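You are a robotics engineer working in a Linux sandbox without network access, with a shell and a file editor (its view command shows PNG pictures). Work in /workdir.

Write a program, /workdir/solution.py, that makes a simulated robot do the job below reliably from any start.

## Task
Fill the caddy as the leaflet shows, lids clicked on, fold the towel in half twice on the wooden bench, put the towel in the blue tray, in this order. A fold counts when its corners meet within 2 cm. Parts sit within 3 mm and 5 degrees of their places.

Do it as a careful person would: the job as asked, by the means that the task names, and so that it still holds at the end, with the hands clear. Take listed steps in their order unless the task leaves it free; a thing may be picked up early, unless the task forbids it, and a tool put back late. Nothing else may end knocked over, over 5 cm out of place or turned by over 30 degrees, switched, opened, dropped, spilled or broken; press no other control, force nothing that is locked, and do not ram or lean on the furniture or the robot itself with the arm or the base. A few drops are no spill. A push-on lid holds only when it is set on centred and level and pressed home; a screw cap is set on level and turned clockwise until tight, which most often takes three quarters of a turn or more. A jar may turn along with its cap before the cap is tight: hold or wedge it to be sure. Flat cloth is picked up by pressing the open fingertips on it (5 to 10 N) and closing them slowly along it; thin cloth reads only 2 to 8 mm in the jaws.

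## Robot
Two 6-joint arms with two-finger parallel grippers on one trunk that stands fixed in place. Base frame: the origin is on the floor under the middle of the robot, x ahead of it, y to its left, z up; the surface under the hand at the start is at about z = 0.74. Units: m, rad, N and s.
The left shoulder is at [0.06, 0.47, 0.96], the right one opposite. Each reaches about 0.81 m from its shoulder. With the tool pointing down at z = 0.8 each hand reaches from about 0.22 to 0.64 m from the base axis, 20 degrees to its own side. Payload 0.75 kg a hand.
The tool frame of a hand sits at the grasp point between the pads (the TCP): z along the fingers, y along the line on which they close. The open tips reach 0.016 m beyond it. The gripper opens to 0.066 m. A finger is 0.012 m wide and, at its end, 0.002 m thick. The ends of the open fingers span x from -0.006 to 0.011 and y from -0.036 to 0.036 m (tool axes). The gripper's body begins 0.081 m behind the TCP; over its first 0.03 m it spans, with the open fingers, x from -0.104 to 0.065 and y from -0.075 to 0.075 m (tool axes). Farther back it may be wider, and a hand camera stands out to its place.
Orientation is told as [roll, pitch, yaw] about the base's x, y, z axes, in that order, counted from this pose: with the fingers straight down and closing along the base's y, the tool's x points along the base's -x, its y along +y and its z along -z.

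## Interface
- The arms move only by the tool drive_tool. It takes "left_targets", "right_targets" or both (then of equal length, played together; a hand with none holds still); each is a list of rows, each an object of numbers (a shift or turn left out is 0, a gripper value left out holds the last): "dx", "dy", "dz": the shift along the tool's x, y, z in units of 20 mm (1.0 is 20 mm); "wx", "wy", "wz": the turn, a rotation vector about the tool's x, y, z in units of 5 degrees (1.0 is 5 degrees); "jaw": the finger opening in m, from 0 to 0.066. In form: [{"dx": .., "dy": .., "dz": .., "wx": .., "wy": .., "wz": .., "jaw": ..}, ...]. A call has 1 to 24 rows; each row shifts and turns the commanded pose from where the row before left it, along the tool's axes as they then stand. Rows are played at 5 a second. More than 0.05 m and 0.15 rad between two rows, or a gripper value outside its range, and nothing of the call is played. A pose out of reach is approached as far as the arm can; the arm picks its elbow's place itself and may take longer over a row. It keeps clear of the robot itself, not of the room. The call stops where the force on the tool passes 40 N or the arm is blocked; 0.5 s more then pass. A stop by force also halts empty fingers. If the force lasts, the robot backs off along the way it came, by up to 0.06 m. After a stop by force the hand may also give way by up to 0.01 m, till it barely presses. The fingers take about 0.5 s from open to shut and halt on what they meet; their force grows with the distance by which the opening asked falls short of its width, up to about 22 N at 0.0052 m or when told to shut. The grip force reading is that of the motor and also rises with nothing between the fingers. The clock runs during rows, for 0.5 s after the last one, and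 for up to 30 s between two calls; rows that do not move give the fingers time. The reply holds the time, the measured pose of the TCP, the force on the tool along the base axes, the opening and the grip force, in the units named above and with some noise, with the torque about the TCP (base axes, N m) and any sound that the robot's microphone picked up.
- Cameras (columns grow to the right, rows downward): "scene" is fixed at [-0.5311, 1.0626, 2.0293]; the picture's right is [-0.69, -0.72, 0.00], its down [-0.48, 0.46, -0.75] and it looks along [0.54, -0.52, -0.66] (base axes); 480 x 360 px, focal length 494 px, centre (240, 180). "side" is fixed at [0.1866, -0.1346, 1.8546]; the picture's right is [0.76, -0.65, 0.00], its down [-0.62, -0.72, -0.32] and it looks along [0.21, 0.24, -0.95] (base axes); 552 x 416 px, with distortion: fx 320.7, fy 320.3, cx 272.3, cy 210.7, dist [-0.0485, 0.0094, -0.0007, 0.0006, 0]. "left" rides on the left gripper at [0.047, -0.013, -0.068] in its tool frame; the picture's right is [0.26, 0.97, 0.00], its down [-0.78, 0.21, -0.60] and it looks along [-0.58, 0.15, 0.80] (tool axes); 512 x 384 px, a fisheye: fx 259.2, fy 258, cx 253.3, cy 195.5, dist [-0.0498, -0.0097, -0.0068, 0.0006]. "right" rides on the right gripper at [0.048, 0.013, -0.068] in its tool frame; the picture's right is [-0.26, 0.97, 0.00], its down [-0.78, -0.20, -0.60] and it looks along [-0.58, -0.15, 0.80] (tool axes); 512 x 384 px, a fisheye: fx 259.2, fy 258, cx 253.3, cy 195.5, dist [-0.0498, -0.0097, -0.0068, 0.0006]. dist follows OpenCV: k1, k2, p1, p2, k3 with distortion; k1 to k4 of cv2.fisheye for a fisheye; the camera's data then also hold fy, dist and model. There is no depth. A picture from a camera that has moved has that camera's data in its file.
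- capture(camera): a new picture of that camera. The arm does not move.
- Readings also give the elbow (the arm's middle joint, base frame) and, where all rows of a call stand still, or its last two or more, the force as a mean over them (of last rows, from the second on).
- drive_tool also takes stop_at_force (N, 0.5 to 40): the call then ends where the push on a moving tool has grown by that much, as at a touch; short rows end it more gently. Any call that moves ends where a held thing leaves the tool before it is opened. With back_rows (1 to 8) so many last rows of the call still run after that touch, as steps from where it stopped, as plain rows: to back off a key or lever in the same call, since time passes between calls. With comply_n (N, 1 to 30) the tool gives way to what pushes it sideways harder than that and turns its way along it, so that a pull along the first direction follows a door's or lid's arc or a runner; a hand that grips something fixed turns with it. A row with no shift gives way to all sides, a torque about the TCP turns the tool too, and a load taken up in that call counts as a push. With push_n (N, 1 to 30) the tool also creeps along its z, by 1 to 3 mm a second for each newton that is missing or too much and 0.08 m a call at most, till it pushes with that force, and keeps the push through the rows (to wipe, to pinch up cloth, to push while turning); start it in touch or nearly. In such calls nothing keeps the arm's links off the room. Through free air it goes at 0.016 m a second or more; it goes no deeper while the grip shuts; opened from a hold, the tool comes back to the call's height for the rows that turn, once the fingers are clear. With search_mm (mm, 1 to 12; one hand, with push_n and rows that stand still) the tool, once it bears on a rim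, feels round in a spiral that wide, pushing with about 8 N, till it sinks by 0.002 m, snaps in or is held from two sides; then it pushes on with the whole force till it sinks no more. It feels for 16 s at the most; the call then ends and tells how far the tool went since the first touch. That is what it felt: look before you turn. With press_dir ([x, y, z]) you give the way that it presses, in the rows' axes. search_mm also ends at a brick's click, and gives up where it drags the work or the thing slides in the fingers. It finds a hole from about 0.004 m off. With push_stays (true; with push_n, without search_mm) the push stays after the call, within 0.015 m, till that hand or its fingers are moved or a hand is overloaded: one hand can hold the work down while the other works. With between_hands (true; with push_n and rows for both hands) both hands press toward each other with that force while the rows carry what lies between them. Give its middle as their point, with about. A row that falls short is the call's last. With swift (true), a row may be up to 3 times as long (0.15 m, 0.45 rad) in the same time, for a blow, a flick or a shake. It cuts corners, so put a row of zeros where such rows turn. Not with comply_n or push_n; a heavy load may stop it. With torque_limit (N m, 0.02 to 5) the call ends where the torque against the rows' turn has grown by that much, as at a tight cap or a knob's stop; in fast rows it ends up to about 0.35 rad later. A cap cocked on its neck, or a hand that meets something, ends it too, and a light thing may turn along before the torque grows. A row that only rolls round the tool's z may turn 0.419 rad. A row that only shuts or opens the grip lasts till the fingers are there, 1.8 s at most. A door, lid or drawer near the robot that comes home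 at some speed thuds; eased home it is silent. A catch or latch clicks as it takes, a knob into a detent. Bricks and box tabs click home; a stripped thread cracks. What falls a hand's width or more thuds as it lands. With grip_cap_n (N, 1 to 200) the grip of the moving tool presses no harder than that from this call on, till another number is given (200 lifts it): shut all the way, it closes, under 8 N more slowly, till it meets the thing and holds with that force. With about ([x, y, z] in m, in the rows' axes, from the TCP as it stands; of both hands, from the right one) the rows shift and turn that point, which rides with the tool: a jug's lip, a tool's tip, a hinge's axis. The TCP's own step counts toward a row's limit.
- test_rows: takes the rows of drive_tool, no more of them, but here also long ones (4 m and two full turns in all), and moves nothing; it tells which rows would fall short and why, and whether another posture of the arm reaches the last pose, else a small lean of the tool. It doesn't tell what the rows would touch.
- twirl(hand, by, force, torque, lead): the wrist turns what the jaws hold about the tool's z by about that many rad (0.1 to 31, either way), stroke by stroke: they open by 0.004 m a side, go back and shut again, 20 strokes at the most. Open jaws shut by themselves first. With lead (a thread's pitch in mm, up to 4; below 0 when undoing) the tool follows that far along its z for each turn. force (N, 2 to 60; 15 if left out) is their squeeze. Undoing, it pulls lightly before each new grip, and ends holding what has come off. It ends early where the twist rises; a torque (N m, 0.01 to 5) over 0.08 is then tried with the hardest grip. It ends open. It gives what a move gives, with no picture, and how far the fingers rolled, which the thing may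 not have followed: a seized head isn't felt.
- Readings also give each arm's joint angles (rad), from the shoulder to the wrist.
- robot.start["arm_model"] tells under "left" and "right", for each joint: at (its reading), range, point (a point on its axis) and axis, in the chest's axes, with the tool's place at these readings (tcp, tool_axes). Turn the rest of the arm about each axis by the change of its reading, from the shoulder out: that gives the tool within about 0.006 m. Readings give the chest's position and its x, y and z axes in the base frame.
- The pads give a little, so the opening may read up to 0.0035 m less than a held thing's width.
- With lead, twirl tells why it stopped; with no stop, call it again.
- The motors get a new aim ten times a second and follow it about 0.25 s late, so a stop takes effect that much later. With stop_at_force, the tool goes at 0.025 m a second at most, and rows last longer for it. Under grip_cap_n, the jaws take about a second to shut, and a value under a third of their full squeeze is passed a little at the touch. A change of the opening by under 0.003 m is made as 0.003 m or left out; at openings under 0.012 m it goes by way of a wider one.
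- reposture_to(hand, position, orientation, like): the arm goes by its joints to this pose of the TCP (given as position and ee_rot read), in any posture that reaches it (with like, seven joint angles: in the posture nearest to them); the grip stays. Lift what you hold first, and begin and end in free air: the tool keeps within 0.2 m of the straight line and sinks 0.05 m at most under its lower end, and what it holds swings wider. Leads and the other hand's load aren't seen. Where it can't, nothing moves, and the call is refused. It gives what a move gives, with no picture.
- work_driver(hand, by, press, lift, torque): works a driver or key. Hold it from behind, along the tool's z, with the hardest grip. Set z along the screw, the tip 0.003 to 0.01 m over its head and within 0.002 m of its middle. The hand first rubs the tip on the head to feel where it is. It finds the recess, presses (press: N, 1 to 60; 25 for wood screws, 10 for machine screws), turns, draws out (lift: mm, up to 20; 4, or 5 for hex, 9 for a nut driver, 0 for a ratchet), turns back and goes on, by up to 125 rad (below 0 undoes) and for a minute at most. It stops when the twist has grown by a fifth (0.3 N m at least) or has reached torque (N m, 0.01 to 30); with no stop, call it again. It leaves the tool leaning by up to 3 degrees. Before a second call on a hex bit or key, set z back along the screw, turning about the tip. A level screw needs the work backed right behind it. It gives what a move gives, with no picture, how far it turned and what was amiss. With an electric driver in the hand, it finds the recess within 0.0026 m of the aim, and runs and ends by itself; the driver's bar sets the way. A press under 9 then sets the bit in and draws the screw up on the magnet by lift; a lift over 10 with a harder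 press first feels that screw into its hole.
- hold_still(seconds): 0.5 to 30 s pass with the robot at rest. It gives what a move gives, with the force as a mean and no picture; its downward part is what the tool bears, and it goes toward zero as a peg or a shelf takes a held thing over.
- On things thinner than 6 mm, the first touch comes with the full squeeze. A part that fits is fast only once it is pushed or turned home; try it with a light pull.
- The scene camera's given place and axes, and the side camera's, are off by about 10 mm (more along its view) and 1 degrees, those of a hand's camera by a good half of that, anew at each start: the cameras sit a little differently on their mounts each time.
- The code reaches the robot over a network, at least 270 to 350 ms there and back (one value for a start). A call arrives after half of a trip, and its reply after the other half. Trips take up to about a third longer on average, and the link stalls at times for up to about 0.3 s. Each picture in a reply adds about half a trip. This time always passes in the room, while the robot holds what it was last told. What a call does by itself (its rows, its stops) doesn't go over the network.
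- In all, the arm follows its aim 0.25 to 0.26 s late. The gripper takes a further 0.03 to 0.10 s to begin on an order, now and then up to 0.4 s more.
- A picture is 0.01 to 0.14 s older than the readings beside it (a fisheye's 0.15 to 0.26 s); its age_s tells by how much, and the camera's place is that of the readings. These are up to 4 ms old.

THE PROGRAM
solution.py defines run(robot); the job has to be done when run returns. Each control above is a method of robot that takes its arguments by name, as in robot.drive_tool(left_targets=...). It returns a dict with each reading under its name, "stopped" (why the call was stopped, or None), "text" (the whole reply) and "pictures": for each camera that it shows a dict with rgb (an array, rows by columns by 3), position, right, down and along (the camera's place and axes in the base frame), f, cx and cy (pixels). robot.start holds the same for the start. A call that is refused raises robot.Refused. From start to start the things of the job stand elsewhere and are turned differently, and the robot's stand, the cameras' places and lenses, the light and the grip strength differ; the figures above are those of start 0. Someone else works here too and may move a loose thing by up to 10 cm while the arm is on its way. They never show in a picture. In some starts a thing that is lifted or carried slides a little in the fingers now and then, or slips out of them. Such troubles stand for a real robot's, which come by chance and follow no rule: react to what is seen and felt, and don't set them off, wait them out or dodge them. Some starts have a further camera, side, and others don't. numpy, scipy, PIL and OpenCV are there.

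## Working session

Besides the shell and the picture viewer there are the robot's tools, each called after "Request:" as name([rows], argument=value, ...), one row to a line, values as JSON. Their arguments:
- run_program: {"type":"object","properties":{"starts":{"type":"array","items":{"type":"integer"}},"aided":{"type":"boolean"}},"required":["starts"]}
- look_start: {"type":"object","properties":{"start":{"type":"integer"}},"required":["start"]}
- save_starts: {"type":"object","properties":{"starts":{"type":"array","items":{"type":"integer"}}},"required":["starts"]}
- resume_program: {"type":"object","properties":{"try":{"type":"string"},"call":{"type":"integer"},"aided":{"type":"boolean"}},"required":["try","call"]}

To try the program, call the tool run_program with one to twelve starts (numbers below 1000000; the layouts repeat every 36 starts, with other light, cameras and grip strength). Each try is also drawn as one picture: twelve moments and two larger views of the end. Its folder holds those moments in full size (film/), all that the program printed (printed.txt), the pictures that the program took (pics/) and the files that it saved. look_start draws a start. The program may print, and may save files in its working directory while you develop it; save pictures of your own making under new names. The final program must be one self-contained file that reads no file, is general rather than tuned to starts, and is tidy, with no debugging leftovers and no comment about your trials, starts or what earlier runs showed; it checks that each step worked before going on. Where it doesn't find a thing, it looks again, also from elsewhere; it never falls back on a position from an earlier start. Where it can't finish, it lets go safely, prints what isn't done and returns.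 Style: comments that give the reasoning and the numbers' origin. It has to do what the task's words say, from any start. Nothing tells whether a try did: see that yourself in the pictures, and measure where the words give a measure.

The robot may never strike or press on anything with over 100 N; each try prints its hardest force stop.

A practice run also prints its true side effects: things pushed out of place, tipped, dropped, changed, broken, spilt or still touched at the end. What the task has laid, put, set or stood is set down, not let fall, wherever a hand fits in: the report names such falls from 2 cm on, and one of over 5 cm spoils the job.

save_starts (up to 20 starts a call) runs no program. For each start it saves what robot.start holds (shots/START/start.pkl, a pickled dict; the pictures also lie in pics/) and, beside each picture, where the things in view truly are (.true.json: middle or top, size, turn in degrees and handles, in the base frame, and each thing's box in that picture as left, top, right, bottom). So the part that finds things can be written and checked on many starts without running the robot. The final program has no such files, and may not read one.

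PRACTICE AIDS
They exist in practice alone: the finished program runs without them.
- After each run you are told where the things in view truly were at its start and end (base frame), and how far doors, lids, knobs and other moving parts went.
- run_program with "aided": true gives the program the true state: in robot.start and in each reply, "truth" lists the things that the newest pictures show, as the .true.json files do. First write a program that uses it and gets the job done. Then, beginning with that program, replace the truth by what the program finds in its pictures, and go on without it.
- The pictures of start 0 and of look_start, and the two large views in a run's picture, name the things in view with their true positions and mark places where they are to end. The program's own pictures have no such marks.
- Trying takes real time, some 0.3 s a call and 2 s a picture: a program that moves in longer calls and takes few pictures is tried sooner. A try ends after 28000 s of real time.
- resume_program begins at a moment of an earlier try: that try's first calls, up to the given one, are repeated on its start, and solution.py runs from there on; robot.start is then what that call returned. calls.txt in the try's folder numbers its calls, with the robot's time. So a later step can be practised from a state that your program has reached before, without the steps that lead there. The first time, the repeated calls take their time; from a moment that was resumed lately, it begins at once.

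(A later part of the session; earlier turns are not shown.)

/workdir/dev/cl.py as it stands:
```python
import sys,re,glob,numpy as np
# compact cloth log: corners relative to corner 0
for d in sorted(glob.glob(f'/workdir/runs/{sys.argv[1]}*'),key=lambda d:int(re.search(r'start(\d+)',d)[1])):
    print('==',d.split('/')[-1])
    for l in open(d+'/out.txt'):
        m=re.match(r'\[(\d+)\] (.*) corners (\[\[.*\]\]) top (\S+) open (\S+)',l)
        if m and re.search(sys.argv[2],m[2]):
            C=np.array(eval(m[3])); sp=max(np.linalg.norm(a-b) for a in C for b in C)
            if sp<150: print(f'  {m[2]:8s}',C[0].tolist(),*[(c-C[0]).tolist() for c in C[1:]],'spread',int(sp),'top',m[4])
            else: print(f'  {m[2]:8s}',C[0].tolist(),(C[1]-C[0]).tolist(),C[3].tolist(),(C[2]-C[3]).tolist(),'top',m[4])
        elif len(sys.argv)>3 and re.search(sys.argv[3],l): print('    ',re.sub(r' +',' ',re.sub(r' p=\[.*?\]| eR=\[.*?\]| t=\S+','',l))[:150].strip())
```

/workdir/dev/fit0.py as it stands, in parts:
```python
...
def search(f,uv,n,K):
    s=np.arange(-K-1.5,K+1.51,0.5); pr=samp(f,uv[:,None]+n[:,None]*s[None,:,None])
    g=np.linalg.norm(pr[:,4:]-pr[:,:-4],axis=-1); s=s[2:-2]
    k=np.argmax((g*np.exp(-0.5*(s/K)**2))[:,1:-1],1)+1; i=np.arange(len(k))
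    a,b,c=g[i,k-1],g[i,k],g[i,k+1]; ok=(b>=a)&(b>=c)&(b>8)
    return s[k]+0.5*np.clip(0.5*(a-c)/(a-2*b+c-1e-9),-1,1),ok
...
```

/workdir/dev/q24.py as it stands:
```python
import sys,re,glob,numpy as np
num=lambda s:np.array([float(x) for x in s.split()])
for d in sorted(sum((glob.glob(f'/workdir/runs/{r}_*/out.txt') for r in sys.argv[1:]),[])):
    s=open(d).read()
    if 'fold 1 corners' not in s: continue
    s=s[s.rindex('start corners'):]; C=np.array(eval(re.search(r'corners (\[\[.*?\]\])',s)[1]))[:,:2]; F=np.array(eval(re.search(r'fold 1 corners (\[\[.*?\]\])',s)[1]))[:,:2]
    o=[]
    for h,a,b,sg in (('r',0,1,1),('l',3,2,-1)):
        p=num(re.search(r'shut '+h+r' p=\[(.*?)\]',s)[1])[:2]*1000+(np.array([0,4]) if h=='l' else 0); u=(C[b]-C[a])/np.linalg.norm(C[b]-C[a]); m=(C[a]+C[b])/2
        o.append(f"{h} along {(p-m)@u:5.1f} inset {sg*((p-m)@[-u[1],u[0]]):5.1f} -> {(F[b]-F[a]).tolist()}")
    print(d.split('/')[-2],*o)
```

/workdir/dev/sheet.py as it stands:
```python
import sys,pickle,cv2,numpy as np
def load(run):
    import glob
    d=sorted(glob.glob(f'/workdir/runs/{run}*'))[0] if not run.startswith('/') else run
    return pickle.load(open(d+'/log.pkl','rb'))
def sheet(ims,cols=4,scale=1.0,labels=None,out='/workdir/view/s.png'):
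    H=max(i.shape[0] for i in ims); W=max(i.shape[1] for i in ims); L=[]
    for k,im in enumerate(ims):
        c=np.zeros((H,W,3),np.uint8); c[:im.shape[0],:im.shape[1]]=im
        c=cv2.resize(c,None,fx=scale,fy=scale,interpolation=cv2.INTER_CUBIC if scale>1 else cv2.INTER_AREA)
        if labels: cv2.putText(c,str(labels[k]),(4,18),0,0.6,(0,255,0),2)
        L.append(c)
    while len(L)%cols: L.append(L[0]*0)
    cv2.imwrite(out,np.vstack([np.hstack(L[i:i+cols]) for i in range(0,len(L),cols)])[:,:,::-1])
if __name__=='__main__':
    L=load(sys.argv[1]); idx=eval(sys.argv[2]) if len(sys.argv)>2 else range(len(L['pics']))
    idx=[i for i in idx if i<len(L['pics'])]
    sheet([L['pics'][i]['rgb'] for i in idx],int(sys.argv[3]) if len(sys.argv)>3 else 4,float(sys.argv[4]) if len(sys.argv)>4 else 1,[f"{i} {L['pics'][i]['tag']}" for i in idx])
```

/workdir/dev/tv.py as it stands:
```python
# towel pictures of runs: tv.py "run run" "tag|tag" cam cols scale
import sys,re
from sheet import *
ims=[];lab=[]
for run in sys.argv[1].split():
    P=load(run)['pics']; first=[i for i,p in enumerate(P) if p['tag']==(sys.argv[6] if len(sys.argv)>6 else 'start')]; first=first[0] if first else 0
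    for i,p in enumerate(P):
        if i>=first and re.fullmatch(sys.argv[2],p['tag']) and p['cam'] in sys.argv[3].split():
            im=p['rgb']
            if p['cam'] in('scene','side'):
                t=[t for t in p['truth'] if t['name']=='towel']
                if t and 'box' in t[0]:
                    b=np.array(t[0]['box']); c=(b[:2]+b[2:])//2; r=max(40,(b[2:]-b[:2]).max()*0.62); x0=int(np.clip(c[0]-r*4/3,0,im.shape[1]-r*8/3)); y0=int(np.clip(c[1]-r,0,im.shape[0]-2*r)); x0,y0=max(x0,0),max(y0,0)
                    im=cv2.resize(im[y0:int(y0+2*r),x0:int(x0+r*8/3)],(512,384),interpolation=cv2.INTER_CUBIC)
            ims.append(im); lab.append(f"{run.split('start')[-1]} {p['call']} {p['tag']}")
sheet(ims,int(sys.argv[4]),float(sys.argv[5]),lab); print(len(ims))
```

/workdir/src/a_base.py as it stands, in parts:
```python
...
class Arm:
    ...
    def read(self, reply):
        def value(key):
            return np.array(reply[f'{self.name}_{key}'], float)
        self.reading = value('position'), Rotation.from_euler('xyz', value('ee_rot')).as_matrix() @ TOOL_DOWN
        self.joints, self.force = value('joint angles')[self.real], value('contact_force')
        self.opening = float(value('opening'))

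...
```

Request:
run_program(starts=[36,37,38,39,40,41,42,43,44,45,46,47], aided=true)

```text
start 36: the program ran to its end; ended at 152 s after 83 calls; force stops 0; side effects: none; picture: runs/039_start36/film.png
truly, at the start (base frame, m): topping caddy middle [0.378, 0.372, 0.755], turned -93.0 degrees; syrup bottle middle [0.579, 0.334, 0.799], turned -173.0 degrees; oil bottle middle [0.546, 0.628, 0.799], turned -78.0 degrees; sugar shaker middle [0.42, 0.554, 0.772], turned -99.0 degrees; cocoa shaker middle [0.645, 0.557, 0.772], turned 7.0 degrees; bottle lid middle [0.398, 0.484, 0.757], turned -155.0 degrees; bottle lid middle [0.355, 0.554, 0.757], turned 43.0 degrees; shaker lid middle [0.754, 0.345, 0.747], turned -170.0 degrees; shaker lid middle [0.609, 0.406, 0.747], turned -11.0 degrees; towel middle [0.452, 0.054, 0.741], its own corners [[0.286, -0.179, 0.741], [0.604, -0.183, 0.741], [0.611, 0.279, 0.741], [0.294, 0.282, 0.743]], 100% lying open; wooden bench top [0.56, 0.05, 0.74], turned -90.0 degrees; blue tray top [0.415, -0.315, 0.745], turned -90.0 degrees; blue tray middle [0.415, -0.315, 0.755], turned -90.0 degrees
truly, at the end (base frame, m): topping caddy middle [0.378, 0.372, 0.755], turned -93.0 degrees; syrup bottle middle [0.579, 0.334, 0.799], turned -173.0 degrees; oil bottle middle [0.546, 0.628, 0.799], turned -78.0 degrees; sugar shaker middle [0.42, 0.554, 0.772], turned -99.0 degrees; cocoa shaker middle [0.645, 0.557, 0.772], turned 7.0 degrees; bottle lid middle [0.398, 0.484, 0.757], turned -155.0 degrees; bottle lid middle [0.355, 0.554, 0.757], turned 43.0 degrees; shaker lid middle [0.754, 0.345, 0.747], turned -170.0 degrees; shaker lid middle [0.609, 0.406, 0.747], turned -11.0 degrees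; towel middle [0.384, -0.332, 0.754], its own corners [[0.468, -0.247, 0.752], [0.471, -0.238, 0.75], [0.466, -0.228, 0.747], [0.462, -0.222, 0.746]], 24% lying open; wooden bench top [0.56, 0.05, 0.74], turned -90.0 degrees; blue tray top [0.415, -0.315, 0.745], turned -90.0 degrees; blue tray middle [0.415, -0.315, 0.755], turned -90.0 degrees

start 37: the program ran to its end; ended at 156 s after 83 calls; force stops 0; side effects: none; picture: runs/039_start37/film.png
truly, at the start (base frame, m): topping caddy middle [0.336, 0.405, 0.755], turned -89.0 degrees; syrup bottle middle [0.757, 0.385, 0.799], turned -43.0 degrees; oil bottle middle [0.587, 0.401, 0.799], turned 126.0 degrees; sugar shaker middle [0.555, 0.505, 0.772], turned 92.0 degrees; cocoa shaker middle [0.484, 0.4, 0.772], turned -149.0 degrees; bottle lid middle [0.525, 0.315, 0.757], turned 18.0 degrees; bottle lid middle [0.649, 0.578, 0.757], turned 133.0 degrees; shaker lid middle [0.278, 0.556, 0.747], turned -27.0 degrees; shaker lid middle [0.446, 0.489, 0.747], turned 150.0 degrees; towel middle [0.452, 0.054, 0.741], its own corners [[0.286, -0.179, 0.741], [0.604, -0.183, 0.741], [0.611, 0.279, 0.741], [0.294, 0.282, 0.743]], 100% lying open; wooden bench top [0.56, 0.05, 0.74], turned -90.0 degrees; blue tray top [0.415, -0.315, 0.745], turned -90.0 degrees; blue tray middle [0.415, -0.315, 0.755], turned -90.0 degrees
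truly, at the end (base frame, m): topping caddy middle [0.336, 0.405, 0.755], turned -89.0 degrees; syrup bottle middle [0.757, 0.385, 0.799], turned -43.0 degrees; oil bottle middle [0.587, 0.401, 0.799], turned 126.0 degrees; sugar shaker middle [0.555, 0.505, 0.772], turned 92.0 degrees; cocoa shaker middle [0.484, 0.4, 0.772], turned -149.0 degrees; bottle lid middle [0.525, 0.315, 0.757], turned 18.0 degrees; bottle lid middle [0.649, 0.578, 0.757], turned 133.0 degrees; shaker lid middle [0.278, 0.556, 0.747], turned -27.0 degrees; shaker lid middle [0.446, 0.489, 0.747], turned 150.0 degrees; towel middle [0.389, -0.323, 0.752], its own corners [[0.476, -0.237, 0.751], [0.472, -0.22, 0.75], [0.467, -0.215, 0.747], [0.463, -0.213, 0.746]], 25% lying open; wooden bench top [0.56, 0.05, 0.74], turned -90.0 degrees; blue tray top [0.415, -0.315, 0.745], turned -90.0 degrees; blue tray middle [0.415, -0.315, 0.755], turned -90.0 degrees

start 38: the program ran to its end; ended at 162 s after 83 calls; force stops 0; side effects: none; picture: runs/039_start38/film.png
truly, at the start (base frame, m): topping caddy middle [0.423, 0.366, 0.755], turned -88.0 degrees; syrup bottle middle [0.606, 0.498, 0.799], turned -50.0 degrees; oil bottle middle [0.54, 0.392, 0.799], turned 175.0 degrees; sugar shaker middle [0.693, 0.428, 0.772], turned 12.0 degrees; cocoa shaker middle [0.63, 0.382, 0.772], turned 100.0 degrees; bottle lid middle [0.324, 0.53, 0.757], turned -134.0 degrees; bottle lid middle [0.424, 0.567, 0.757], turned 80.0 degrees; shaker lid middle [0.526, 0.541, 0.747], turned 5.0 degrees; shaker lid middle [0.57, 0.312, 0.747], turned -76.0 degrees; towel middle [0.452, 0.054, 0.741], its own corners [[0.286, -0.179, 0.741], [0.604, -0.183, 0.741],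 [0.611, 0.279, 0.741], [0.294, 0.282, 0.743]], 100% lying open; wooden bench top [0.56, 0.05, 0.74], turned -90.0 degrees; blue tray top [0.415, -0.315, 0.745], turned -90.0 degrees; blue tray middle [0.415, -0.315, 0.755], turned -90.0 degrees
truly, at the end (base frame, m): topping caddy middle [0.423, 0.366, 0.755], turned -88.0 degrees; syrup bottle middle [0.606, 0.498, 0.799], turned -50.0 degrees; oil bottle middle [0.54, 0.392, 0.799], turned 175.0 degrees; sugar shaker middle [0.693, 0.428, 0.772], turned 12.0 degrees; cocoa shaker middle [0.63, 0.382, 0.772], turned 100.0 degrees; bottle lid middle [0.324, 0.53, 0.757], turned -134.0 degrees; bottle lid middle [0.424, 0.567, 0.757], turned 80.0 degrees; shaker lid middle [0.526, 0.541, 0.747], turned 5.0 degrees; shaker lid middle [0.57, 0.312, 0.747], turned -76.0 degrees; towel middle [0.383, -0.332, 0.754], its own corners [[0.462, -0.239, 0.751], [0.464, -0.236, 0.75], [0.458, -0.222, 0.747], [0.458, -0.227, 0.746]], 24% lying open; wooden bench top [0.56, 0.05, 0.74], turned -90.0 degrees; blue tray top [0.415, -0.315, 0.745], turned -90.0 degrees; blue tray middle [0.415, -0.315, 0.755], turned -90.0 degrees

start 39: the program ran to its end; ended at 148 s after 83 calls; force stops 0; side effects: none; picture: runs/039_start39/film.png
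truly, at the start (base frame, m): topping caddy middle [0.272, 0.323, 0.755], turned -91.0 degrees; syrup bottle middle [0.478, 0.332, 0.799], turned 111.0 degrees; oil bottle middle [0.568, 0.429, 0.799], turned 66.0 degrees; sugar shaker middle [0.389, 0.399, 0.772], turned 84.0 degrees; cocoa shaker middle [0.486, 0.532, 0.772], turned -131.0 degrees; bottle lid middle [0.453, 0.457, 0.757], turned 95.0 degrees; bottle lid middle [0.381, 0.472, 0.757], turned 12.0 degrees; shaker lid middle [0.383, 0.283, 0.747], turned -26.0 degrees; shaker lid middle [0.645, 0.349, 0.747], turned -134.0 degrees; towel middle [0.402, 0.004, 0.741], its own corners [[0.236, -0.229, 0.741], [0.554, -0.233, 0.741], [0.561, 0.229, 0.741], [0.244, 0.232, 0.743]], 100% lying open; wooden bench top [0.51, 0.0, 0.74], turned -90.0 degrees; blue tray top [0.365, -0.365, 0.745], turned -90.0 degrees
truly, at the end (base frame, m): topping caddy middle [0.272, 0.323, 0.755], turned -91.0 degrees; syrup bottle middle [0.478, 0.332, 0.799], turned 111.0 degrees; oil bottle middle [0.568, 0.429, 0.799], turned 66.0 degrees; sugar shaker middle [0.389, 0.399, 0.772], turned 84.0 degrees; cocoa shaker middle [0.486, 0.532, 0.772], turned -131.0 degrees; bottle lid middle [0.453, 0.457, 0.757], turned 95.0 degrees; bottle lid middle [0.381, 0.472, 0.757], turned 12.0 degrees; shaker lid middle [0.383, 0.283, 0.747], turned -26.0 degrees; shaker lid middle [0.645, 0.349, 0.747], turned -134.0 degrees; towel middle [0.351, -0.375, 0.752], its own corners [[0.426, -0.281, 0.751], [0.424, -0.263, 0.751], [0.43, -0.269, 0.748], [0.427, -0.271, 0.746]], 24% lying open; wooden bench top [0.51, 0.0, 0.74], turned -90.0 degrees; blue tray top [0.365, -0.367, 0.745], turned -90.0 degrees; blue tray middle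 [0.365, -0.367, 0.755], turned -90.0 degrees

start 40: the program ran to its end; ended at 169 s after 83 calls; force stops 0; side effects: none; picture: runs/039_start40/film.png
truly, at the start (base frame, m): topping caddy middle [0.308, 0.408, 0.755], turned -85.0 degrees; syrup bottle middle [0.538, 0.469, 0.799], turned 88.0 degrees; oil bottle middle [0.344, 0.547, 0.799], turned 67.0 degrees; sugar shaker middle [0.419, 0.569, 0.772], turned -48.0 degrees; cocoa shaker middle [0.753, 0.49, 0.772], turned -7.0 degrees; bottle lid middle [0.438, 0.406, 0.757], turned -171.0 degrees; bottle lid middle [0.62, 0.515, 0.757], turned -66.0 degrees; shaker lid middle [0.526, 0.317, 0.747], turned -124.0 degrees; shaker lid middle [0.595, 0.349, 0.747], turned 77.0 degrees; towel middle [0.41, 0.055, 0.741], its own corners [[0.234, -0.171, 0.741], [0.551, -0.188, 0.741], [0.579, 0.273, 0.741], [0.262, 0.29, 0.743]], 100% lying open; wooden bench top [0.56, 0.05, 0.74], turned -90.0 degrees; blue tray top [0.415, -0.315, 0.745], turned -90.0 degrees; blue tray middle [0.415, -0.315, 0.755], turned -90.0 degrees
truly, at the end (base frame, m): topping caddy middle [0.308, 0.408, 0.755], turned -85.0 degrees; syrup bottle middle [0.538, 0.469, 0.799], turned 88.0 degrees; oil bottle middle [0.344, 0.547, 0.799], turned 67.0 degrees; sugar shaker middle [0.419, 0.569, 0.772], turned -48.0 degrees; cocoa shaker middle [0.753, 0.49, 0.772], turned -7.0 degrees; bottle lid middle [0.438, 0.406, 0.757], turned -171.0 degrees; bottle lid middle [0.62, 0.515, 0.757], turned -66.0 degrees; shaker lid middle [0.526, 0.317, 0.747], turned -124.0 degrees; shaker lid middle [0.595, 0.349, 0.747], turned 77.0 degrees; towel middle [0.388, -0.336, 0.755], its own corners [[0.477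, -0.257, 0.751], [0.471, -0.241, 0.75], [0.469, -0.231, 0.748], [0.466, -0.234, 0.746]], 23% lying open; wooden bench top [0.56, 0.05, 0.74], turned -90.0 degrees; blue tray top [0.415, -0.315, 0.745], turned -90.0 degrees; blue tray middle [0.415, -0.315, 0.755], turned -90.0 degrees

start 41: the program ran to its end; ended at 152 s after 83 calls; force stops 0; side effects: none; picture: runs/039_start41/film.png
truly, at the start (base frame, m): topping caddy middle [0.326, 0.36, 0.755], turned -92.0 degrees; syrup bottle middle [0.797, 0.372, 0.799], turned -175.0 degrees; oil bottle middle [0.639, 0.44, 0.799], turned 38.0 degrees; sugar shaker middle [0.671, 0.339, 0.772], turned 57.0 degrees; cocoa shaker middle [0.341, 0.502, 0.772], turned 148.0 degrees; bottle lid middle [0.447, 0.574, 0.757], turned -73.0 degrees; bottle lid middle [0.656, 0.53, 0.757], turned 168.0 degrees; shaker lid middle [0.504, 0.312, 0.747], turned 3.0 degrees; shaker lid middle [0.553, 0.389, 0.747], turned 26.0 degrees; towel middle [0.402, 0.053, 0.741], its own corners [[0.232, -0.177, 0.741], [0.55, -0.186, 0.741], [0.565, 0.275, 0.741], [0.248, 0.284, 0.743]], 100% lying open; wooden bench top [0.56, 0.05, 0.74], turned -90.0 degrees; blue tray top [0.415, -0.315, 0.745], turned -90.0 degrees; blue tray middle [0.415, -0.315, 0.755], turned -90.0 degrees
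truly, at the end (base frame, m): topping caddy middle [0.326, 0.36, 0.755], turned -92.0 degrees; syrup bottle middle [0.797, 0.372, 0.799], turned -175.0 degrees; oil bottle middle [0.639, 0.44, 0.799], turned 38.0 degrees; sugar shaker middle [0.671, 0.339, 0.772], turned 57.0 degrees; cocoa shaker middle [0.341, 0.502, 0.772], turned 148.0 degrees; bottle lid middle [0.447, 0.574, 0.757], turned -73.0 degrees; bottle lid middle [0.656, 0.53, 0.757], turned 168.0 degrees; shaker lid middle [0.504, 0.312, 0.747], turned 3.0 degrees; shaker lid middle [0.553, 0.389, 0.747], turned 26.0 degrees; towel middle [0.391, -0.33, 0.753], its own corners [[0.492, -0.259, 0.746], [0.466, -0.225, 0.75], [0.455, -0.212, 0.754], [0.454, -0.213, 0.746]], 26% lying open; wooden bench top [0.56, 0.05, 0.74], turned -90.0 degrees; blue tray top [0.415, -0.315, 0.745], turned -90.0 degrees; blue tray middle [0.415, -0.315, 0.755], turned -90.0 degrees

start 42: the program ran to its end; ended at 153 s after 83 calls; force stops 0; side effects: none; picture: runs/039_start42/film.png
truly, at the start (base frame, m): topping caddy middle [0.337, 0.37, 0.755], turned -92.0 degrees; syrup bottle middle [0.439, 0.573, 0.799], turned 39.0 degrees; oil bottle middle [0.773, 0.398, 0.799], turned -78.0 degrees; sugar shaker middle [0.636, 0.378, 0.772], turned 166.0 degrees; cocoa shaker middle [0.462, 0.465, 0.772], turned -72.0 degrees; bottle lid middle [0.442, 0.341, 0.757], turned 148.0 degrees; bottle lid middle [0.468, 0.402, 0.757], turned -90.0 degrees; shaker lid middle [0.526, 0.35, 0.747], turned -95.0 degrees; shaker lid middle [0.64, 0.475, 0.747], turned -62.0 degrees; towel middle [0.452, 0.054, 0.741], its own corners [[0.286, -0.179, 0.741], [0.604, -0.183, 0.741], [0.611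, 0.279, 0.741], [0.294, 0.282, 0.743]], 100% lying open; wooden bench top [0.56, 0.05, 0.74], turned -90.0 degrees; blue tray top [0.415, -0.315, 0.745], turned -90.0 degrees; blue tray middle [0.415, -0.315, 0.755], turned -90.0 degrees
truly, at the end (base frame, m): topping caddy middle [0.337, 0.37, 0.755], turned -92.0 degrees; syrup bottle middle [0.439, 0.573, 0.799], turned 39.0 degrees; oil bottle middle [0.773, 0.398, 0.799], turned -78.0 degrees; sugar shaker middle [0.636, 0.378, 0.772], turned 166.0 degrees; cocoa shaker middle [0.462, 0.465, 0.772], turned -72.0 degrees; bottle lid middle [0.442, 0.341, 0.757], turned 148.0 degrees; bottle lid middle [0.468, 0.402, 0.757], turned -90.0 degrees; shaker lid middle [0.526, 0.35, 0.747], turned -95.0 degrees; shaker lid middle [0.64, 0.475, 0.747], turned -62.0 degrees; towel middle [0.382, -0.334, 0.754], its own corners [[0.47, -0.253, 0.751], [0.465, -0.238, 0.753], [0.461, -0.227, 0.748], [0.459, -0.231, 0.746]], 23% lying open; wooden bench top [0.56, 0.05, 0.74], turned -90.0 degrees; blue tray top [0.415, -0.315, 0.745], turned -90.0 degrees; blue tray middle [0.415, -0.315, 0.755], turned -90.0 degrees

start 43: the program ran to its end; ended at 152 s after 83 calls; force stops 0; side effects: none; picture: runs/039_start43/film.png
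truly, at the start (base frame, m): topping caddy middle [0.368, 0.35, 0.755], turned -89.0 degrees; syrup bottle middle [0.695, 0.238, 0.799], turned 51.0 degrees; oil bottle middle [0.442, 0.468, 0.799], turned 106.0 degrees; sugar shaker middle [0.619, 0.446, 0.772], turned 172.0 degrees; cocoa shaker middle [0.533, 0.55, 0.772], turned -130.0 degrees; bottle lid middle [0.517, 0.301, 0.757], turned 62.0 degrees; bottle lid middle [0.556, 0.364, 0.757], turned 12.0 degrees; shaker lid middle [0.601, 0.284, 0.747], turned -30.0 degrees; shaker lid middle [0.609, 0.561, 0.747], turned 74.0 degrees; towel middle [0.532, -0.008, 0.741], its own corners [[0.365, -0.24, 0.741], [0.683, -0.245, 0.741], [0.692, 0.216, 0.741], [0.375, 0.221, 0.743]], 100% lying open; wooden bench top [0.61, 0.0, 0.74], turned -90.0 degrees; blue tray top [0.465, -0.365, 0.745], turned -90.0 degrees
truly, at the end (base frame, m): topping caddy middle [0.368, 0.35, 0.755], turned -89.0 degrees; syrup bottle middle [0.695, 0.238, 0.799], turned 51.0 degrees; oil bottle middle [0.442, 0.468, 0.799], turned 106.0 degrees; sugar shaker middle [0.619, 0.446, 0.772], turned 172.0 degrees; cocoa shaker middle [0.533, 0.55, 0.772], turned -130.0 degrees; bottle lid middle [0.517, 0.301, 0.757], turned 62.0 degrees; bottle lid middle [0.556, 0.364, 0.757], turned 12.0 degrees; shaker lid middle [0.601, 0.284, 0.747], turned -30.0 degrees; shaker lid middle [0.609, 0.561, 0.747], turned 74.0 degrees; towel middle [0.442, -0.376, 0.752], its own corners [[0.524, -0.291, 0.752], [0.516, -0.262, 0.749], [0.518, -0.268, 0.747], [0.517, -0.271, 0.746]], 24% lying open; wooden bench top [0.61, 0.0, 0.74], turned -90.0 degrees; blue tray top [0.465, -0.365, 0.745], turned -90.0 degrees; blue tray middle [0.465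, -0.365, 0.755], turned -90.0 degrees

start 44: the program ran to its end; ended at 156 s after 83 calls; force stops 0; side effects: none; picture: runs/039_start44/film.png
truly, at the start (base frame, m): topping caddy middle [0.323, 0.341, 0.755], turned -92.0 degrees; syrup bottle middle [0.457, 0.288, 0.799], turned -13.0 degrees; oil bottle middle [0.354, 0.464, 0.799], turned 172.0 degrees; sugar shaker middle [0.677, 0.442, 0.772], turned -91.0 degrees; cocoa shaker middle [0.67, 0.264, 0.772], turned -142.0 degrees; bottle lid middle [0.579, 0.366, 0.757], turned 149.0 degrees; bottle lid middle [0.54, 0.429, 0.757], turned -177.0 degrees; shaker lid middle [0.598, 0.259, 0.747], turned -77.0 degrees; shaker lid middle [0.526, 0.294, 0.747], turned -19.0 degrees; towel middle [0.442, -0.055, 0.741], its own corners [[0.281, -0.292, 0.741], [0.599, -0.288, 0.741], [0.596, 0.173, 0.741], [0.279, 0.17, 0.743]], 100% lying open; wooden bench top [0.56, -0.05, 0.74], turned -90.0 degrees; blue tray top [0.415, -0.415, 0.745], turned -90.0 degrees; topping set leaflet middle [0.755, -0.025, 0.873], turned -90.0 degrees
truly, at the end (base frame, m): topping caddy middle [0.323, 0.341, 0.755], turned -92.0 degrees; syrup bottle middle [0.457, 0.288, 0.799], turned -13.0 degrees; oil bottle middle [0.354, 0.464, 0.799], turned 172.0 degrees; sugar shaker middle [0.677, 0.442, 0.772], turned -91.0 degrees; cocoa shaker middle [0.67, 0.264, 0.772], turned -142.0 degrees; bottle lid middle [0.579, 0.366, 0.757], turned 149.0 degrees; bottle lid middle [0.54, 0.429, 0.757], turned -177.0 degrees; shaker lid middle [0.598, 0.259, 0.747], turned -77.0 degrees; shaker lid middle [0.526, 0.294, 0.747], turned -19.0 degrees; towel middle [0.377, -0.427, 0.754], its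 own corners [[0.442, -0.332, 0.751], [0.429, -0.313, 0.768], [0.432, -0.315, 0.76], [0.43, -0.313, 0.761]], 24% lying open; wooden bench top [0.56, -0.05, 0.74], turned -90.0 degrees; blue tray top [0.415, -0.416, 0.745], turned -90.0 degrees; blue tray middle [0.415, -0.416, 0.755], turned -90.0 degrees

start 45: the program ran to its end; ended at 153 s after 83 calls; force stops 0; side effects: none; picture: runs/039_start45/film.png
truly, at the start (base frame, m): topping caddy middle [0.35, 0.377, 0.755], turned -94.0 degrees; syrup bottle middle [0.648, 0.343, 0.799], turned -70.0 degrees; oil bottle middle [0.756, 0.324, 0.799], turned 28.0 degrees; sugar shaker middle [0.663, 0.493, 0.772], turned 134.0 degrees; cocoa shaker middle [0.56, 0.347, 0.772], turned -120.0 degrees; bottle lid middle [0.509, 0.447, 0.757], turned -65.0 degrees; bottle lid middle [0.38, 0.505, 0.757], turned 34.0 degrees; shaker lid middle [0.573, 0.502, 0.747], turned 99.0 degrees; shaker lid middle [0.669, 0.417, 0.747], turned 65.0 degrees; towel middle [0.412, 0.053, 0.741], its own corners [[0.262, -0.191, 0.741], [0.579, -0.173, 0.741], [0.556, 0.288, 0.741], [0.239, 0.27, 0.743]], 100% lying open; wooden bench top [0.56, 0.05, 0.74], turned -90.0 degrees; blue tray top [0.415, -0.315, 0.745], turned -90.0 degrees; blue tray middle [0.415, -0.315, 0.755], turned -90.0 degrees; topping set leaflet middle [0.74, 0.026, 0.873], turned -95.0 degrees
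truly, at the end (base frame, m): topping caddy middle [0.35, 0.377, 0.755], turned -94.0 degrees; syrup bottle middle [0.648, 0.343, 0.799], turned -70.0 degrees; oil bottle middle [0.756, 0.324, 0.799], turned 28.0 degrees; sugar shaker middle [0.663, 0.493, 0.772], turned 134.0 degrees; cocoa shaker middle [0.56, 0.347, 0.772], turned -120.0 degrees; bottle lid middle [0.509, 0.447, 0.757], turned -65.0 degrees; bottle lid middle [0.38, 0.505, 0.757], turned 34.0 degrees; shaker lid middle [0.573, 0.502, 0.747], turned 99.0 degrees; shaker lid middle [0.669, 0.417, 0.747], turned 65.0 degrees; towel middle [0.383, -0.324, 0.753], its own corners [[0.469, -0.239, 0.757], [0.459, -0.212, 0.749], [0.458, -0.218, 0.747], [0.452, -0.217, 0.746]], 25% lying open; wooden bench top [0.56, 0.05, 0.74], turned -90.0 degrees; blue tray top [0.415, -0.315, 0.745], turned -90.0 degrees; blue tray middle [0.415, -0.315, 0.755], turned -90.0 degrees

start 46: the program ran to its end; ended at 149 s after 83 calls; force stops 0; side effects: none; picture: runs/039_start46/film.png
truly, at the start (base frame, m): topping caddy middle [0.344, 0.381, 0.755], turned -89.0 degrees; syrup bottle middle [0.623, 0.553, 0.799], turned -117.0 degrees; oil bottle middle [0.527, 0.478, 0.799], turned -162.0 degrees; sugar shaker middle [0.756, 0.357, 0.772], turned -90.0 degrees; cocoa shaker middle [0.289, 0.494, 0.772], turned 179.0 degrees; bottle lid middle [0.462, 0.433, 0.757], turned 74.0 degrees; bottle lid middle [0.424, 0.561, 0.757], turned -68.0 degrees; shaker lid middle [0.623, 0.373, 0.747], turned -172.0 degrees; shaker lid middle [0.522, 0.362, 0.747], turned -49.0 degrees; towel middle [0.437, 0.049, 0.741], its own corners [[0.265, -0.18, 0.741], [0.582, -0.192, 0.741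], [0.602, 0.269, 0.741], [0.286, 0.282, 0.743]], 100% lying open; wooden bench top [0.56, 0.05, 0.74], turned -90.0 degrees; blue tray top [0.415, -0.315, 0.745], turned -90.0 degrees; blue tray middle [0.415, -0.315, 0.755], turned -90.0 degrees; topping set leaflet middle [0.752, 0.073, 0.873], turned -93.0 degrees
truly, at the end (base frame, m): topping caddy middle [0.344, 0.381, 0.755], turned -89.0 degrees; syrup bottle middle [0.623, 0.553, 0.799], turned -117.0 degrees; oil bottle middle [0.527, 0.478, 0.799], turned -162.0 degrees; sugar shaker middle [0.756, 0.357, 0.772], turned -90.0 degrees; cocoa shaker middle [0.289, 0.494, 0.772], turned 179.0 degrees; bottle lid middle [0.462, 0.433, 0.757], turned 74.0 degrees; bottle lid middle [0.424, 0.561, 0.757], turned -68.0 degrees; shaker lid middle [0.623, 0.373, 0.747], turned -172.0 degrees; shaker lid middle [0.522, 0.362, 0.747], turned -49.0 degrees; towel middle [0.38, -0.323, 0.753], its own corners [[0.44, -0.222, 0.753], [0.431, -0.212, 0.778], [0.452, -0.219, 0.748], [0.451, -0.219, 0.746]], 25% lying open; wooden bench top [0.56, 0.05, 0.74], turned -90.0 degrees; blue tray top [0.415, -0.315, 0.745], turned -90.0 degrees; blue tray middle [0.415, -0.315, 0.755], turned -90.0 degrees

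start 47: the program ran to its end; ended at 156 s after 83 calls; force stops 0; side effects: none; picture: runs/039_start47/film.png
truly, at the start (base frame, m): topping caddy middle [0.333, 0.395, 0.755], turned -107.0 degrees; syrup bottle middle [0.571, 0.603, 0.799], turned 38.0 degrees; oil bottle middle [0.457, 0.571, 0.799], turned 133.0 degrees; sugar shaker middle [0.753, 0.38, 0.772], turned -169.0 degrees; cocoa shaker middle [0.62, 0.339, 0.772], turned 77.0 degrees; bottle lid middle [0.458, 0.346, 0.757], turned 145.0 degrees; bottle lid middle [0.357, 0.581, 0.757], turned 43.0 degrees; shaker lid middle [0.52, 0.402, 0.747], turned -9.0 degrees; shaker lid middle [0.547, 0.507, 0.747], turned -1.0 degrees; towel middle [0.422, 0.062, 0.741], its own corners [[0.271, -0.181, 0.741], [0.587, -0.165, 0.741], [0.567, 0.296, 0.741], [0.251, 0.281, 0.743]], 100% lying open; wooden bench top [0.56, 0.05, 0.74], turned -90.0 degrees; blue tray top [0.415, -0.315, 0.745], turned -90.0 degrees; blue tray middle [0.415, -0.315, 0.755], turned -90.0 degrees
truly, at the end (base frame, m): topping caddy middle [0.333, 0.395, 0.755], turned -107.0 degrees; syrup bottle middle [0.571, 0.603, 0.799], turned 38.0 degrees; oil bottle middle [0.457, 0.571, 0.799], turned 133.0 degrees; sugar shaker middle [0.753, 0.38, 0.772], turned -169.0 degrees; cocoa shaker middle [0.62, 0.339, 0.772], turned 77.0 degrees; bottle lid middle [0.458, 0.346, 0.757], turned 145.0 degrees; bottle lid middle [0.357, 0.581, 0.757], turned 43.0 degrees; shaker lid middle [0.52, 0.402, 0.747], turned -9.0 degrees; shaker lid middle [0.547, 0.507, 0.747], turned -1.0 degrees; towel middle [0.38, -0.334, 0.753], its own corners [[0.45, -0.232, 0.751], [0.455, -0.231, 0.75], [0.453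, -0.227, 0.747], [0.455, -0.234, 0.746]], 22% lying open; wooden bench top [0.56, 0.05, 0.74], turned -90.0 degrees; blue tray top [0.415, -0.315, 0.745], turned -90.0 degrees; blue tray middle [0.415, -0.315, 0.755], turned -90.0 degrees
```

```bash
cd /workdir; python dev/q24.py 039; python dev/cl.py 039 "fold 2|in tray" "VAR|four jaw" | paste -s | sed 's/==/\n/g' | sed 's/\t/ /g; s/  */ /g'
```

```text
039_start36 r along  -0.2 inset  28.7 -> [7, 5] l along   1.5 inset  23.9 -> [0, 5]
039_start37 r along  -4.7 inset  24.7 -> [9, 4] l along  -2.2 inset  29.8 -> [1, 5]
039_start38 r along  -2.9 inset  28.3 -> [7, 5] l along   3.0 inset  27.9 -> [1, 6]
039_start39 r along  -1.1 inset  25.3 -> [8, 5] l along   1.6 inset  30.9 -> [2, 5]
039_start40 r along  -0.7 inset  25.1 -> [5, 3] l along   0.8 inset  31.3 -> [3, 5]
039_start41 r along   1.5 inset  23.9 -> [6, 4] l along   2.3 inset  32.2 -> [1, 5]
039_start42 r along  -0.6 inset  23.7 -> [9, 4] l along   3.8 inset  32.4 -> [3, 4]
039_start43 r along   3.0 inset  19.1 -> [10, 4] l along   0.0 inset  33.2 -> [1, 5]
039_start44 r along  -2.8 inset  24.7 -> [9, 4] l along   2.5 inset  29.5 -> [1, 5]
039_start45 r along  -1.9 inset  22.8 -> [7, 3] l along  -1.9 inset  33.3 -> [3, 4]
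039_start46 r along   1.1 inset  23.6 -> [8, 4] l along   2.1 inset  28.1 -> [0, 5]
039_start47 r along  -1.3 inset  27.2 -> [10, 6] l along   5.4 inset  30.5 -> [0, 6]

 039_start36 VAR 0.066 {'left': 0.032, 'right': 0.02} fold 2 [451, 87, 747] [8, 1, -1] [4, 9, -5] [4, 4, -6] spread 11 top 0.764 four jaw 0.0036 trail 0.17400000000000007 in tray [468, -247, 752] [3, 9, -2] [-2, 19, -5] [-6, 25, -6] spread 26 top 0.796 
 039_start37 VAR 0.044 {'left': 0.032, 'right': 0.02} fold 2 [453, 72, 746] [11, 1, -1] [6, 4, -3] [4, -1, -5] spread 11 top 0.768 four jaw 0.0092 trail 0.19500000000000006 in tray [476, -237, 751] [-4, 17, -1] [-9, 22, -4] [-13, 24, -5] spread 27 top 0.79 
 039_start38 VAR 0.066 {'left': 0.032, 'right': 0.02} fold 2 [459, 51, 747] [6, 0, -2] [1, 11, -5] [0, 5, -6] spread 12 top 0.768 four jaw 0.0038 trail 0.17300000000000007 in tray [462, -239, 751] [2, 3, -1] [-4, 17, -4] [-4, 12, -5] spread 17 top 0.795 
 039_start39 VAR 0.044 {'left': 0.032, 'right': 0.02} fold 2 [435, -21, 747] [2, 22, 4] [11, 6, -4] [8, 2, -6] spread 23 top 0.79 four jaw 0.0029 trail 0.19300000000000012 in tray [426, -281, 751] [-2, 18, 0] [4, 12, -3] [1, 10, -5] spread 18 top 0.793 
 039_start40 VAR 0.066 {'left': 0.032, 'right': 0.02} fold 2 [452, 58, 746] [5, 1, -2] [4, 5, -3] [1, 1, -5] spread 7 top 0.768 four jaw 0.0042 trail 0.17100000000000007 in tray [477, -257, 751] [-6, 16, -1] [-8, 26, -3] [-11, 23, -5] spread 27 top 0.797 
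 039_start41 VAR 0.044 {'left': 0.032, 'right': 0.02} fold 2 [457, 49, 746] [8, 5, -1] [0, 10, -3] [-2, 6, -5] spread 10 top 0.769 four jaw 0.0098 trail 0.19500000000000006 in tray [492, -259, 746] [-26, 34, 4] [-37, 47, 8] [-38, 46, 0] spread 60 top 0.792 
 039_start42 VAR 0.066 {'left': 0.032, 'right': 0.02} fold 2 [445, 58, 748] [7, 0, 0] [8, 1, -5] [4, -4, -7] spread 9 top 0.768 four jaw 0.006 trail 0.1700000000000001 in tray [470, -253, 751] [-5, 15, 2] [-9, 26, -3] [-11, 22, -5] spread 27 top 0.796 
 039_start43 VAR 0.044 {'left': 0.032, 'right': 0.02} fold 2 [496, -18, 749] [8, 21, -4] [9, 10, -6] [7, 5, -8] spread 22 top 0.786 four jaw 0.003 trail 0.18600000000000008 in tray [524, -291, 752] [-8, 29, -3] [-6, 23, -5] [-7, 20, -6] spread 30 top 0.792 
 039_start44 VAR 0.066 {'left': 0.032, 'right': 0.02} fold 2 [451, -72, 746] [6, 18, -1] [7, 7, -3] [6, 2, -5] spread 19 top 0.784 four jaw 0.0034 trail 0.17100000000000007 in tray [442, -332, 751] [-13, 19, 17] [-10, 17, 9] [-12, 19, 10] spread 28 top 0.803 
 039_start45 VAR 0.044 {'left': 0.032, 'right': 0.02} fold 2 [464, 33, 746] [6, 23, -1] [5, 13, -3] [0, 11, -5] spread 23 top 0.788 four jaw 0.0026 trail 0.18800000000000006 in tray [469, -239, 757] [-10, 27, -8] [-11, 21, -10] [-17, 22, -11] spread 29 top 0.791 
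 039_start46 VAR 0.066 {'left': 0.032, 'right': 0.02} fold 2 [445, 40, 747] [2, 28, 3] [19, -3, -5] [17, -8, -6] spread 40 top 0.782 four jaw 0.0029 trail 0.1700000000000001 in tray [440, -222, 753] [-9, 10, 25] [12, 3, -5] [11, 3, -7] spread 38 top 0.797 
 039_start47 VAR 0.044 {'left': 0.032, 'right': 0.02} fold 2 [450, 114, 747] [8, 0, -1] [5, -2, -5] [5, -8, -6] spread 11 top 0.77 four jaw 0.003 trail 0.19700000000000006 in tray [450, -232, 751] [5, 1, -1] [3, 5, -4] [5, -2, -5] spread 7 top 0.798
```

```bash
cd /workdir; for s in 36 38 40 42 47 43 39; do python dev/cl.py 039_start$s "laid|fold 2|held|across|in tray" | tail -n +4 | sed 's/  */ /g'; echo; done; cd dev; python tv.py "039_start36 039_start38 039_start43" "fold 2|held|across|in tray" "right" 5 0.6
```

```text
 laid [440, -13, 748] [8, 1, 4] [12, 78, -6] [12, 73, -7] spread 79 top 0.78
 fold 2 [451, 87, 747] [8, 1, -1] [4, 9, -5] [4, 4, -6] spread 11 top 0.764
 held [457, 88, 747] [4, 5, -1] [1, 13, -5] [0, 8, -6] spread 13 top 0.792
 across [468, -247, 752] [2, 10, -1] [-2, 19, -5] [-6, 25, -6] spread 26 top 0.82
 in tray [468, -247, 752] [3, 9, -2] [-2, 19, -5] [-6, 25, -6] spread 26 top 0.796

 laid [449, -20, 750] [5, 0, 1] [11, 82, -8] [10, 76, -9] spread 83 top 0.781
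 fold 2 [459, 51, 747] [6, 0, -2] [1, 11, -5] [0, 5, -6] spread 12 top 0.768
 held [458, 52, 747] [4, 3, -2] [-1, 13, -5] [-2, 7, -6] spread 13 top 0.796
 across [461, -240, 751] [3, 4, -1] [-3, 17, -3] [-3, 13, -5] spread 17 top 0.82
 in tray [462, -239, 751] [2, 3, -1] [-4, 17, -4] [-4, 12, -5] spread 17 top 0.795

 laid [441, -18, 749] [6, -1, 5] [15, 78, -6] [12, 74, -8] spread 80 top 0.798
 fold 2 [452, 58, 746] [5, 1, -2] [4, 5, -3] [1, 1, -5] spread 7 top 0.768
 held [466, 44, 746] [-5, 16, -1] [-6, 22, -3] [-9, 17, -5] spread 23 top 0.792
 across [476, -257, 751] [-6, 16, -1] [-9, 25, -3] [-12, 23, -5] spread 26 top 0.815
 in tray [477, -257, 751] [-6, 16, -1] [-8, 26, -3] [-11, 23, -5] spread 27 top 0.797

 laid [437, -12, 748] [9, 2, 0] [15, 71, -6] [12, 66, -7] spread 72 top 0.773
 fold 2 [445, 58, 748] [7, 0, 0] [8, 1, -5] [4, -4, -7] spread 9 top 0.768
 held [450, 53, 748] [4, 6, -1] [4, 7, -6] [1, 2, -7] spread 10 top 0.799
 across [470, -253, 751] [-5, 15, 2] [-9, 26, -3] [-11, 22, -5] spread 27 top 0.83
 in tray [470, -253, 751] [-5, 15, 2] [-9, 26, -3] [-11, 22, -5] spread 27 top 0.796

 laid [438, -5, 748] [8, 2, 0] [13, 68, -6] [13, 61, -7] spread 69 top 0.771
 fold 2 [450, 114, 747] [8, 0, -1] [5, -2, -5] [5, -8, -6] spread 11 top 0.77
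 held [447, 114, 747] [7, 2, -1] [4, 0, -5] [4, -6, -6] spread 9 top 0.79
 across [450, -232, 752] [5, 1, -2] [2, 4, -5] [4, -2, -6] spread 7 top 0.815
 in tray [450, -232, 751] [5, 1, -1] [3, 5, -4] [5, -2, -5] spread 7 top 0.798

 laid [484, -81, 748] [1, -8, 0] [21, 73, -6] [19, 69, -7] spread 83 top 0.787
 fold 2 [496, -18, 749] [8, 21, -4] [9, 10, -6] [7, 5, -8] spread 22 top 0.786
 held [493, -8, 747] [6, 18, -2] [7, 7, -4] [6, 3, -6] spread 19 top 0.793
 across [521, -296, 752] [-9, 32, -2] [-6, 23, -5] [-6, 20, -6] spread 33 top 0.816
 in tray [524, -291, 752] [-8, 29, -3] [-6, 23, -5] [-7, 20, -6] spread 30 top 0.792

 laid [430, -86, 755] [11, 18, 4] [16, 71, -12] [13, 67, -14] spread 73 top 0.793
 fold 2 [435, -21, 747] [2, 22, 4] [11, 6, -4] [8, 2, -6] spread 23 top 0.79
 held [436, -21, 748] [0, 21, -1] [9, 5, -5] [7, 1, -7] spread 22 top 0.791
 across [425, -289, 751] [-2, 22, 0] [5, 14, -3] [2, 12, -5] spread 22 top 0.81
 in tray [426, -281, 751] [-2, 18, 0] [4, 12, -3] [1, 10, -5] spread 18 top 0.793

12
```

View /workdir/view/s.png

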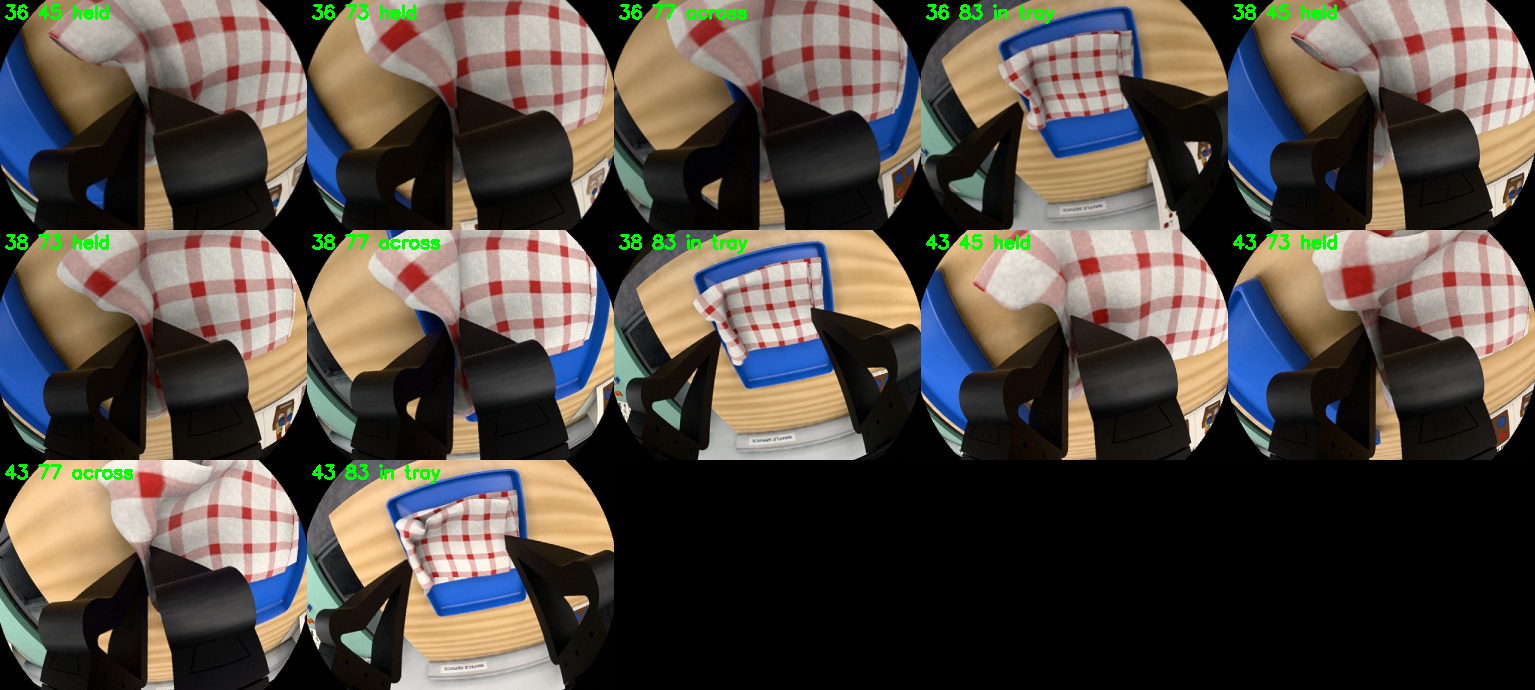

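```bash
cd /workdir; cat > dev/q25.py <<'E'
import sys,re,glob,numpy as np
num=lambda s:np.array([float(x) for x in s.split()])
def cor(s,tag,k=0):
    m=re.findall(r'\] '+tag+r' corners (\[\[.*?\]\]) top (\S+)',s)
    return (np.array(eval(m[k][0])),float(m[k][1])) if len(m)>max(k,-k-1) else (None,0)
for d in sorted(sum((glob.glob(f'/workdir/runs/{r}_*/out.txt') for r in sys.argv[1:]),[])):
    s=open(d).read()
    if 'fold 2 corners' not in s: continue
    F1,t1=cor(s,'fold 1'); F2,t2=cor(s,'fold 2'); s2=s[s.index('fold 1 corners'):]
    m=re.search(r'touch r p=\[(.*?)\] e=\[(.*?)\] eR=\[(.*?)\] F=\[(.*?)\] jaw=(\S+)',s2); n=re.search(r'shut r p=\[(.*?)\] e=\[(.*?)\] eR=\[(.*?)\] F=\[(.*?)\] jaw=(\S+)',s2)
    p=num(n[1])*1000; q=num(m[1])*1000; u=(F1[2]-F1[1])[:2]; u=u/np.linalg.norm(u); v=np.array([u[1],-u[0]])
    jaw=re.search(r'two jaw (\S+)',s)[1]
    print(d.split('/')[-2],f"top1 {t1} depth0 {(p[:2]-F1[0,:2])@u:5.1f} from hem {(F1[0,:2]-p[:2])@v:5.1f} z {q[2]:.1f} {p[2]:.1f} F {num(n[4])[2]:.0f} jaw {n[5]} {jaw} c1-c0 {(F1[1]-F1[0])[:2]} -> {(F2[1]-F2[0])[:2]} top {t2}")
E
python dev/q25.py 034 036 038 039
```

```text
034_start25 top1 0.76 depth0  49.2 from hem  34.7 z 757.3 757.6 F 15 jaw 0.0071 0.0044 c1-c0 [42  2] -> [11  2] top 0.767
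034_start34 top1 0.756 depth0  51.2 from hem  64.8 z 757.5 758.1 F 14 jaw 0.0078 0.0069 c1-c0 [10  6] -> [ 6 11] top 0.78
036_start12 top1 0.756 depth0  51.9 from hem  63.6 z 757.4 758.1 F 15 jaw 0.0046 0.0042 c1-c0 [11  5] -> [11  4] top 0.77
036_start14 top1 0.771 depth0  52.4 from hem  32.3 z 758.5 758.2 F 14 jaw 0.009 0.0036 c1-c0 [43  0] -> [16 12] top 0.789
036_start19 top1 0.756 depth0  57.3 from hem  62.8 z 761.2 762.4 F 14 jaw 0.0109 0.0075 c1-c0 [11  7] -> [9 9] top 0.782
036_start27 top1 0.756 depth0  55.3 from hem  63.3 z 757.5 758.4 F 16 jaw 0.0046 0.0043 c1-c0 [10  4] -> [9 4] top 0.774
036_start3 top1 0.767 depth0  53.0 from hem  60.8 z 756.7 757.1 F 14 jaw 0.0117 0.0039 c1-c0 [13  6] -> [15  7] top 0.783
036_start31 top1 0.757 depth0  50.9 from hem  64.9 z 756.2 756.8 F 16 jaw 0.0086 0.0038 c1-c0 [8 7] -> [9 5] top 0.771
036_start7 top1 0.757 depth0  51.2 from hem  63.0 z 756.6 757.2 F 15 jaw 0.007 0.0048 c1-c0 [10  5] -> [10  2] top 0.768
036_start8 top1 0.756 depth0  52.2 from hem  66.5 z 757.3 757.8 F 18 jaw 0.0108 0.0041 c1-c0 [11  6] -> [ 9 11] top 0.777
038_start304 top1 0.766 depth0  46.8 from hem  35.9 z 757.6 758.0 F 16 jaw 0.008 0.006 c1-c0 [44  4] -> [14 16] top 0.787
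039_start36 top1 0.756 depth0  60.2 from hem  67.6 z 758.3 759.2 F 15 jaw 0.005 0.0043 c1-c0 [7 5] -> [8 1] top 0.764
039_start37 top1 0.757 depth0  56.3 from hem  66.0 z 758.1 758.6 F 16 jaw 0.0076 0.0043 c1-c0 [9 4] -> [11  1] top 0.768
039_start38 top1 0.757 depth0  58.4 from hem  70.0 z 756.7 757.1 F 14 jaw 0.0062 0.0057 c1-c0 [7 5] -> [6 0] top 0.768
039_start39 top1 0.756 depth0  52.6 from hem  66.9 z 756.7 757.1 F 14 jaw 0.0036 0.0036 c1-c0 [8 5] -> [ 2 22] top 0.79
039_start40 top1 0.761 depth0  56.0 from hem  69.2 z 756.6 757.4 F 15 jaw 0.006 0.0049 c1-c0 [5 3] -> [5 1] top 0.768
039_start41 top1 0.756 depth0  57.7 from hem  68.1 z 755.9 756.4 F 16 jaw 0.009 0.0064 c1-c0 [6 4] -> [8 5] top 0.769
039_start42 top1 0.756 depth0  49.9 from hem  65.2 z 758.4 759.1 F 12 jaw 0.007 0.0041 c1-c0 [9 4] -> [7 0] top 0.768
039_start43 top1 0.756 depth0  52.6 from hem  64.0 z 756.7 757.3 F 13 jaw 0.0033 0.0033 c1-c0 [10  4] -> [ 8 21] top 0.786
039_start44 top1 0.756 depth0  53.6 from hem  68.5 z 757.5 757.8 F 12 jaw 0.0036 0.0036 c1-c0 [9 4] -> [ 6 18] top 0.784
039_start45 top1 0.757 depth0  61.1 from hem  72.1 z 756.3 756.8 F 12 jaw 0.003 0.003 c1-c0 [7 3] -> [ 6 23] top 0.788
039_start46 top1 0.757 depth0  56.0 from hem  67.8 z 756.0 756.6 F 14 jaw 0.0042 0.0038 c1-c0 [8 4] -> [ 2 28] top 0.782
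039_start47 top1 0.757 depth0  52.6 from hem  62.5 z 762.0 763.0 F 16 jaw 0.0076 0.0041 c1-c0 [10  6] -> [8 0] top 0.77
```

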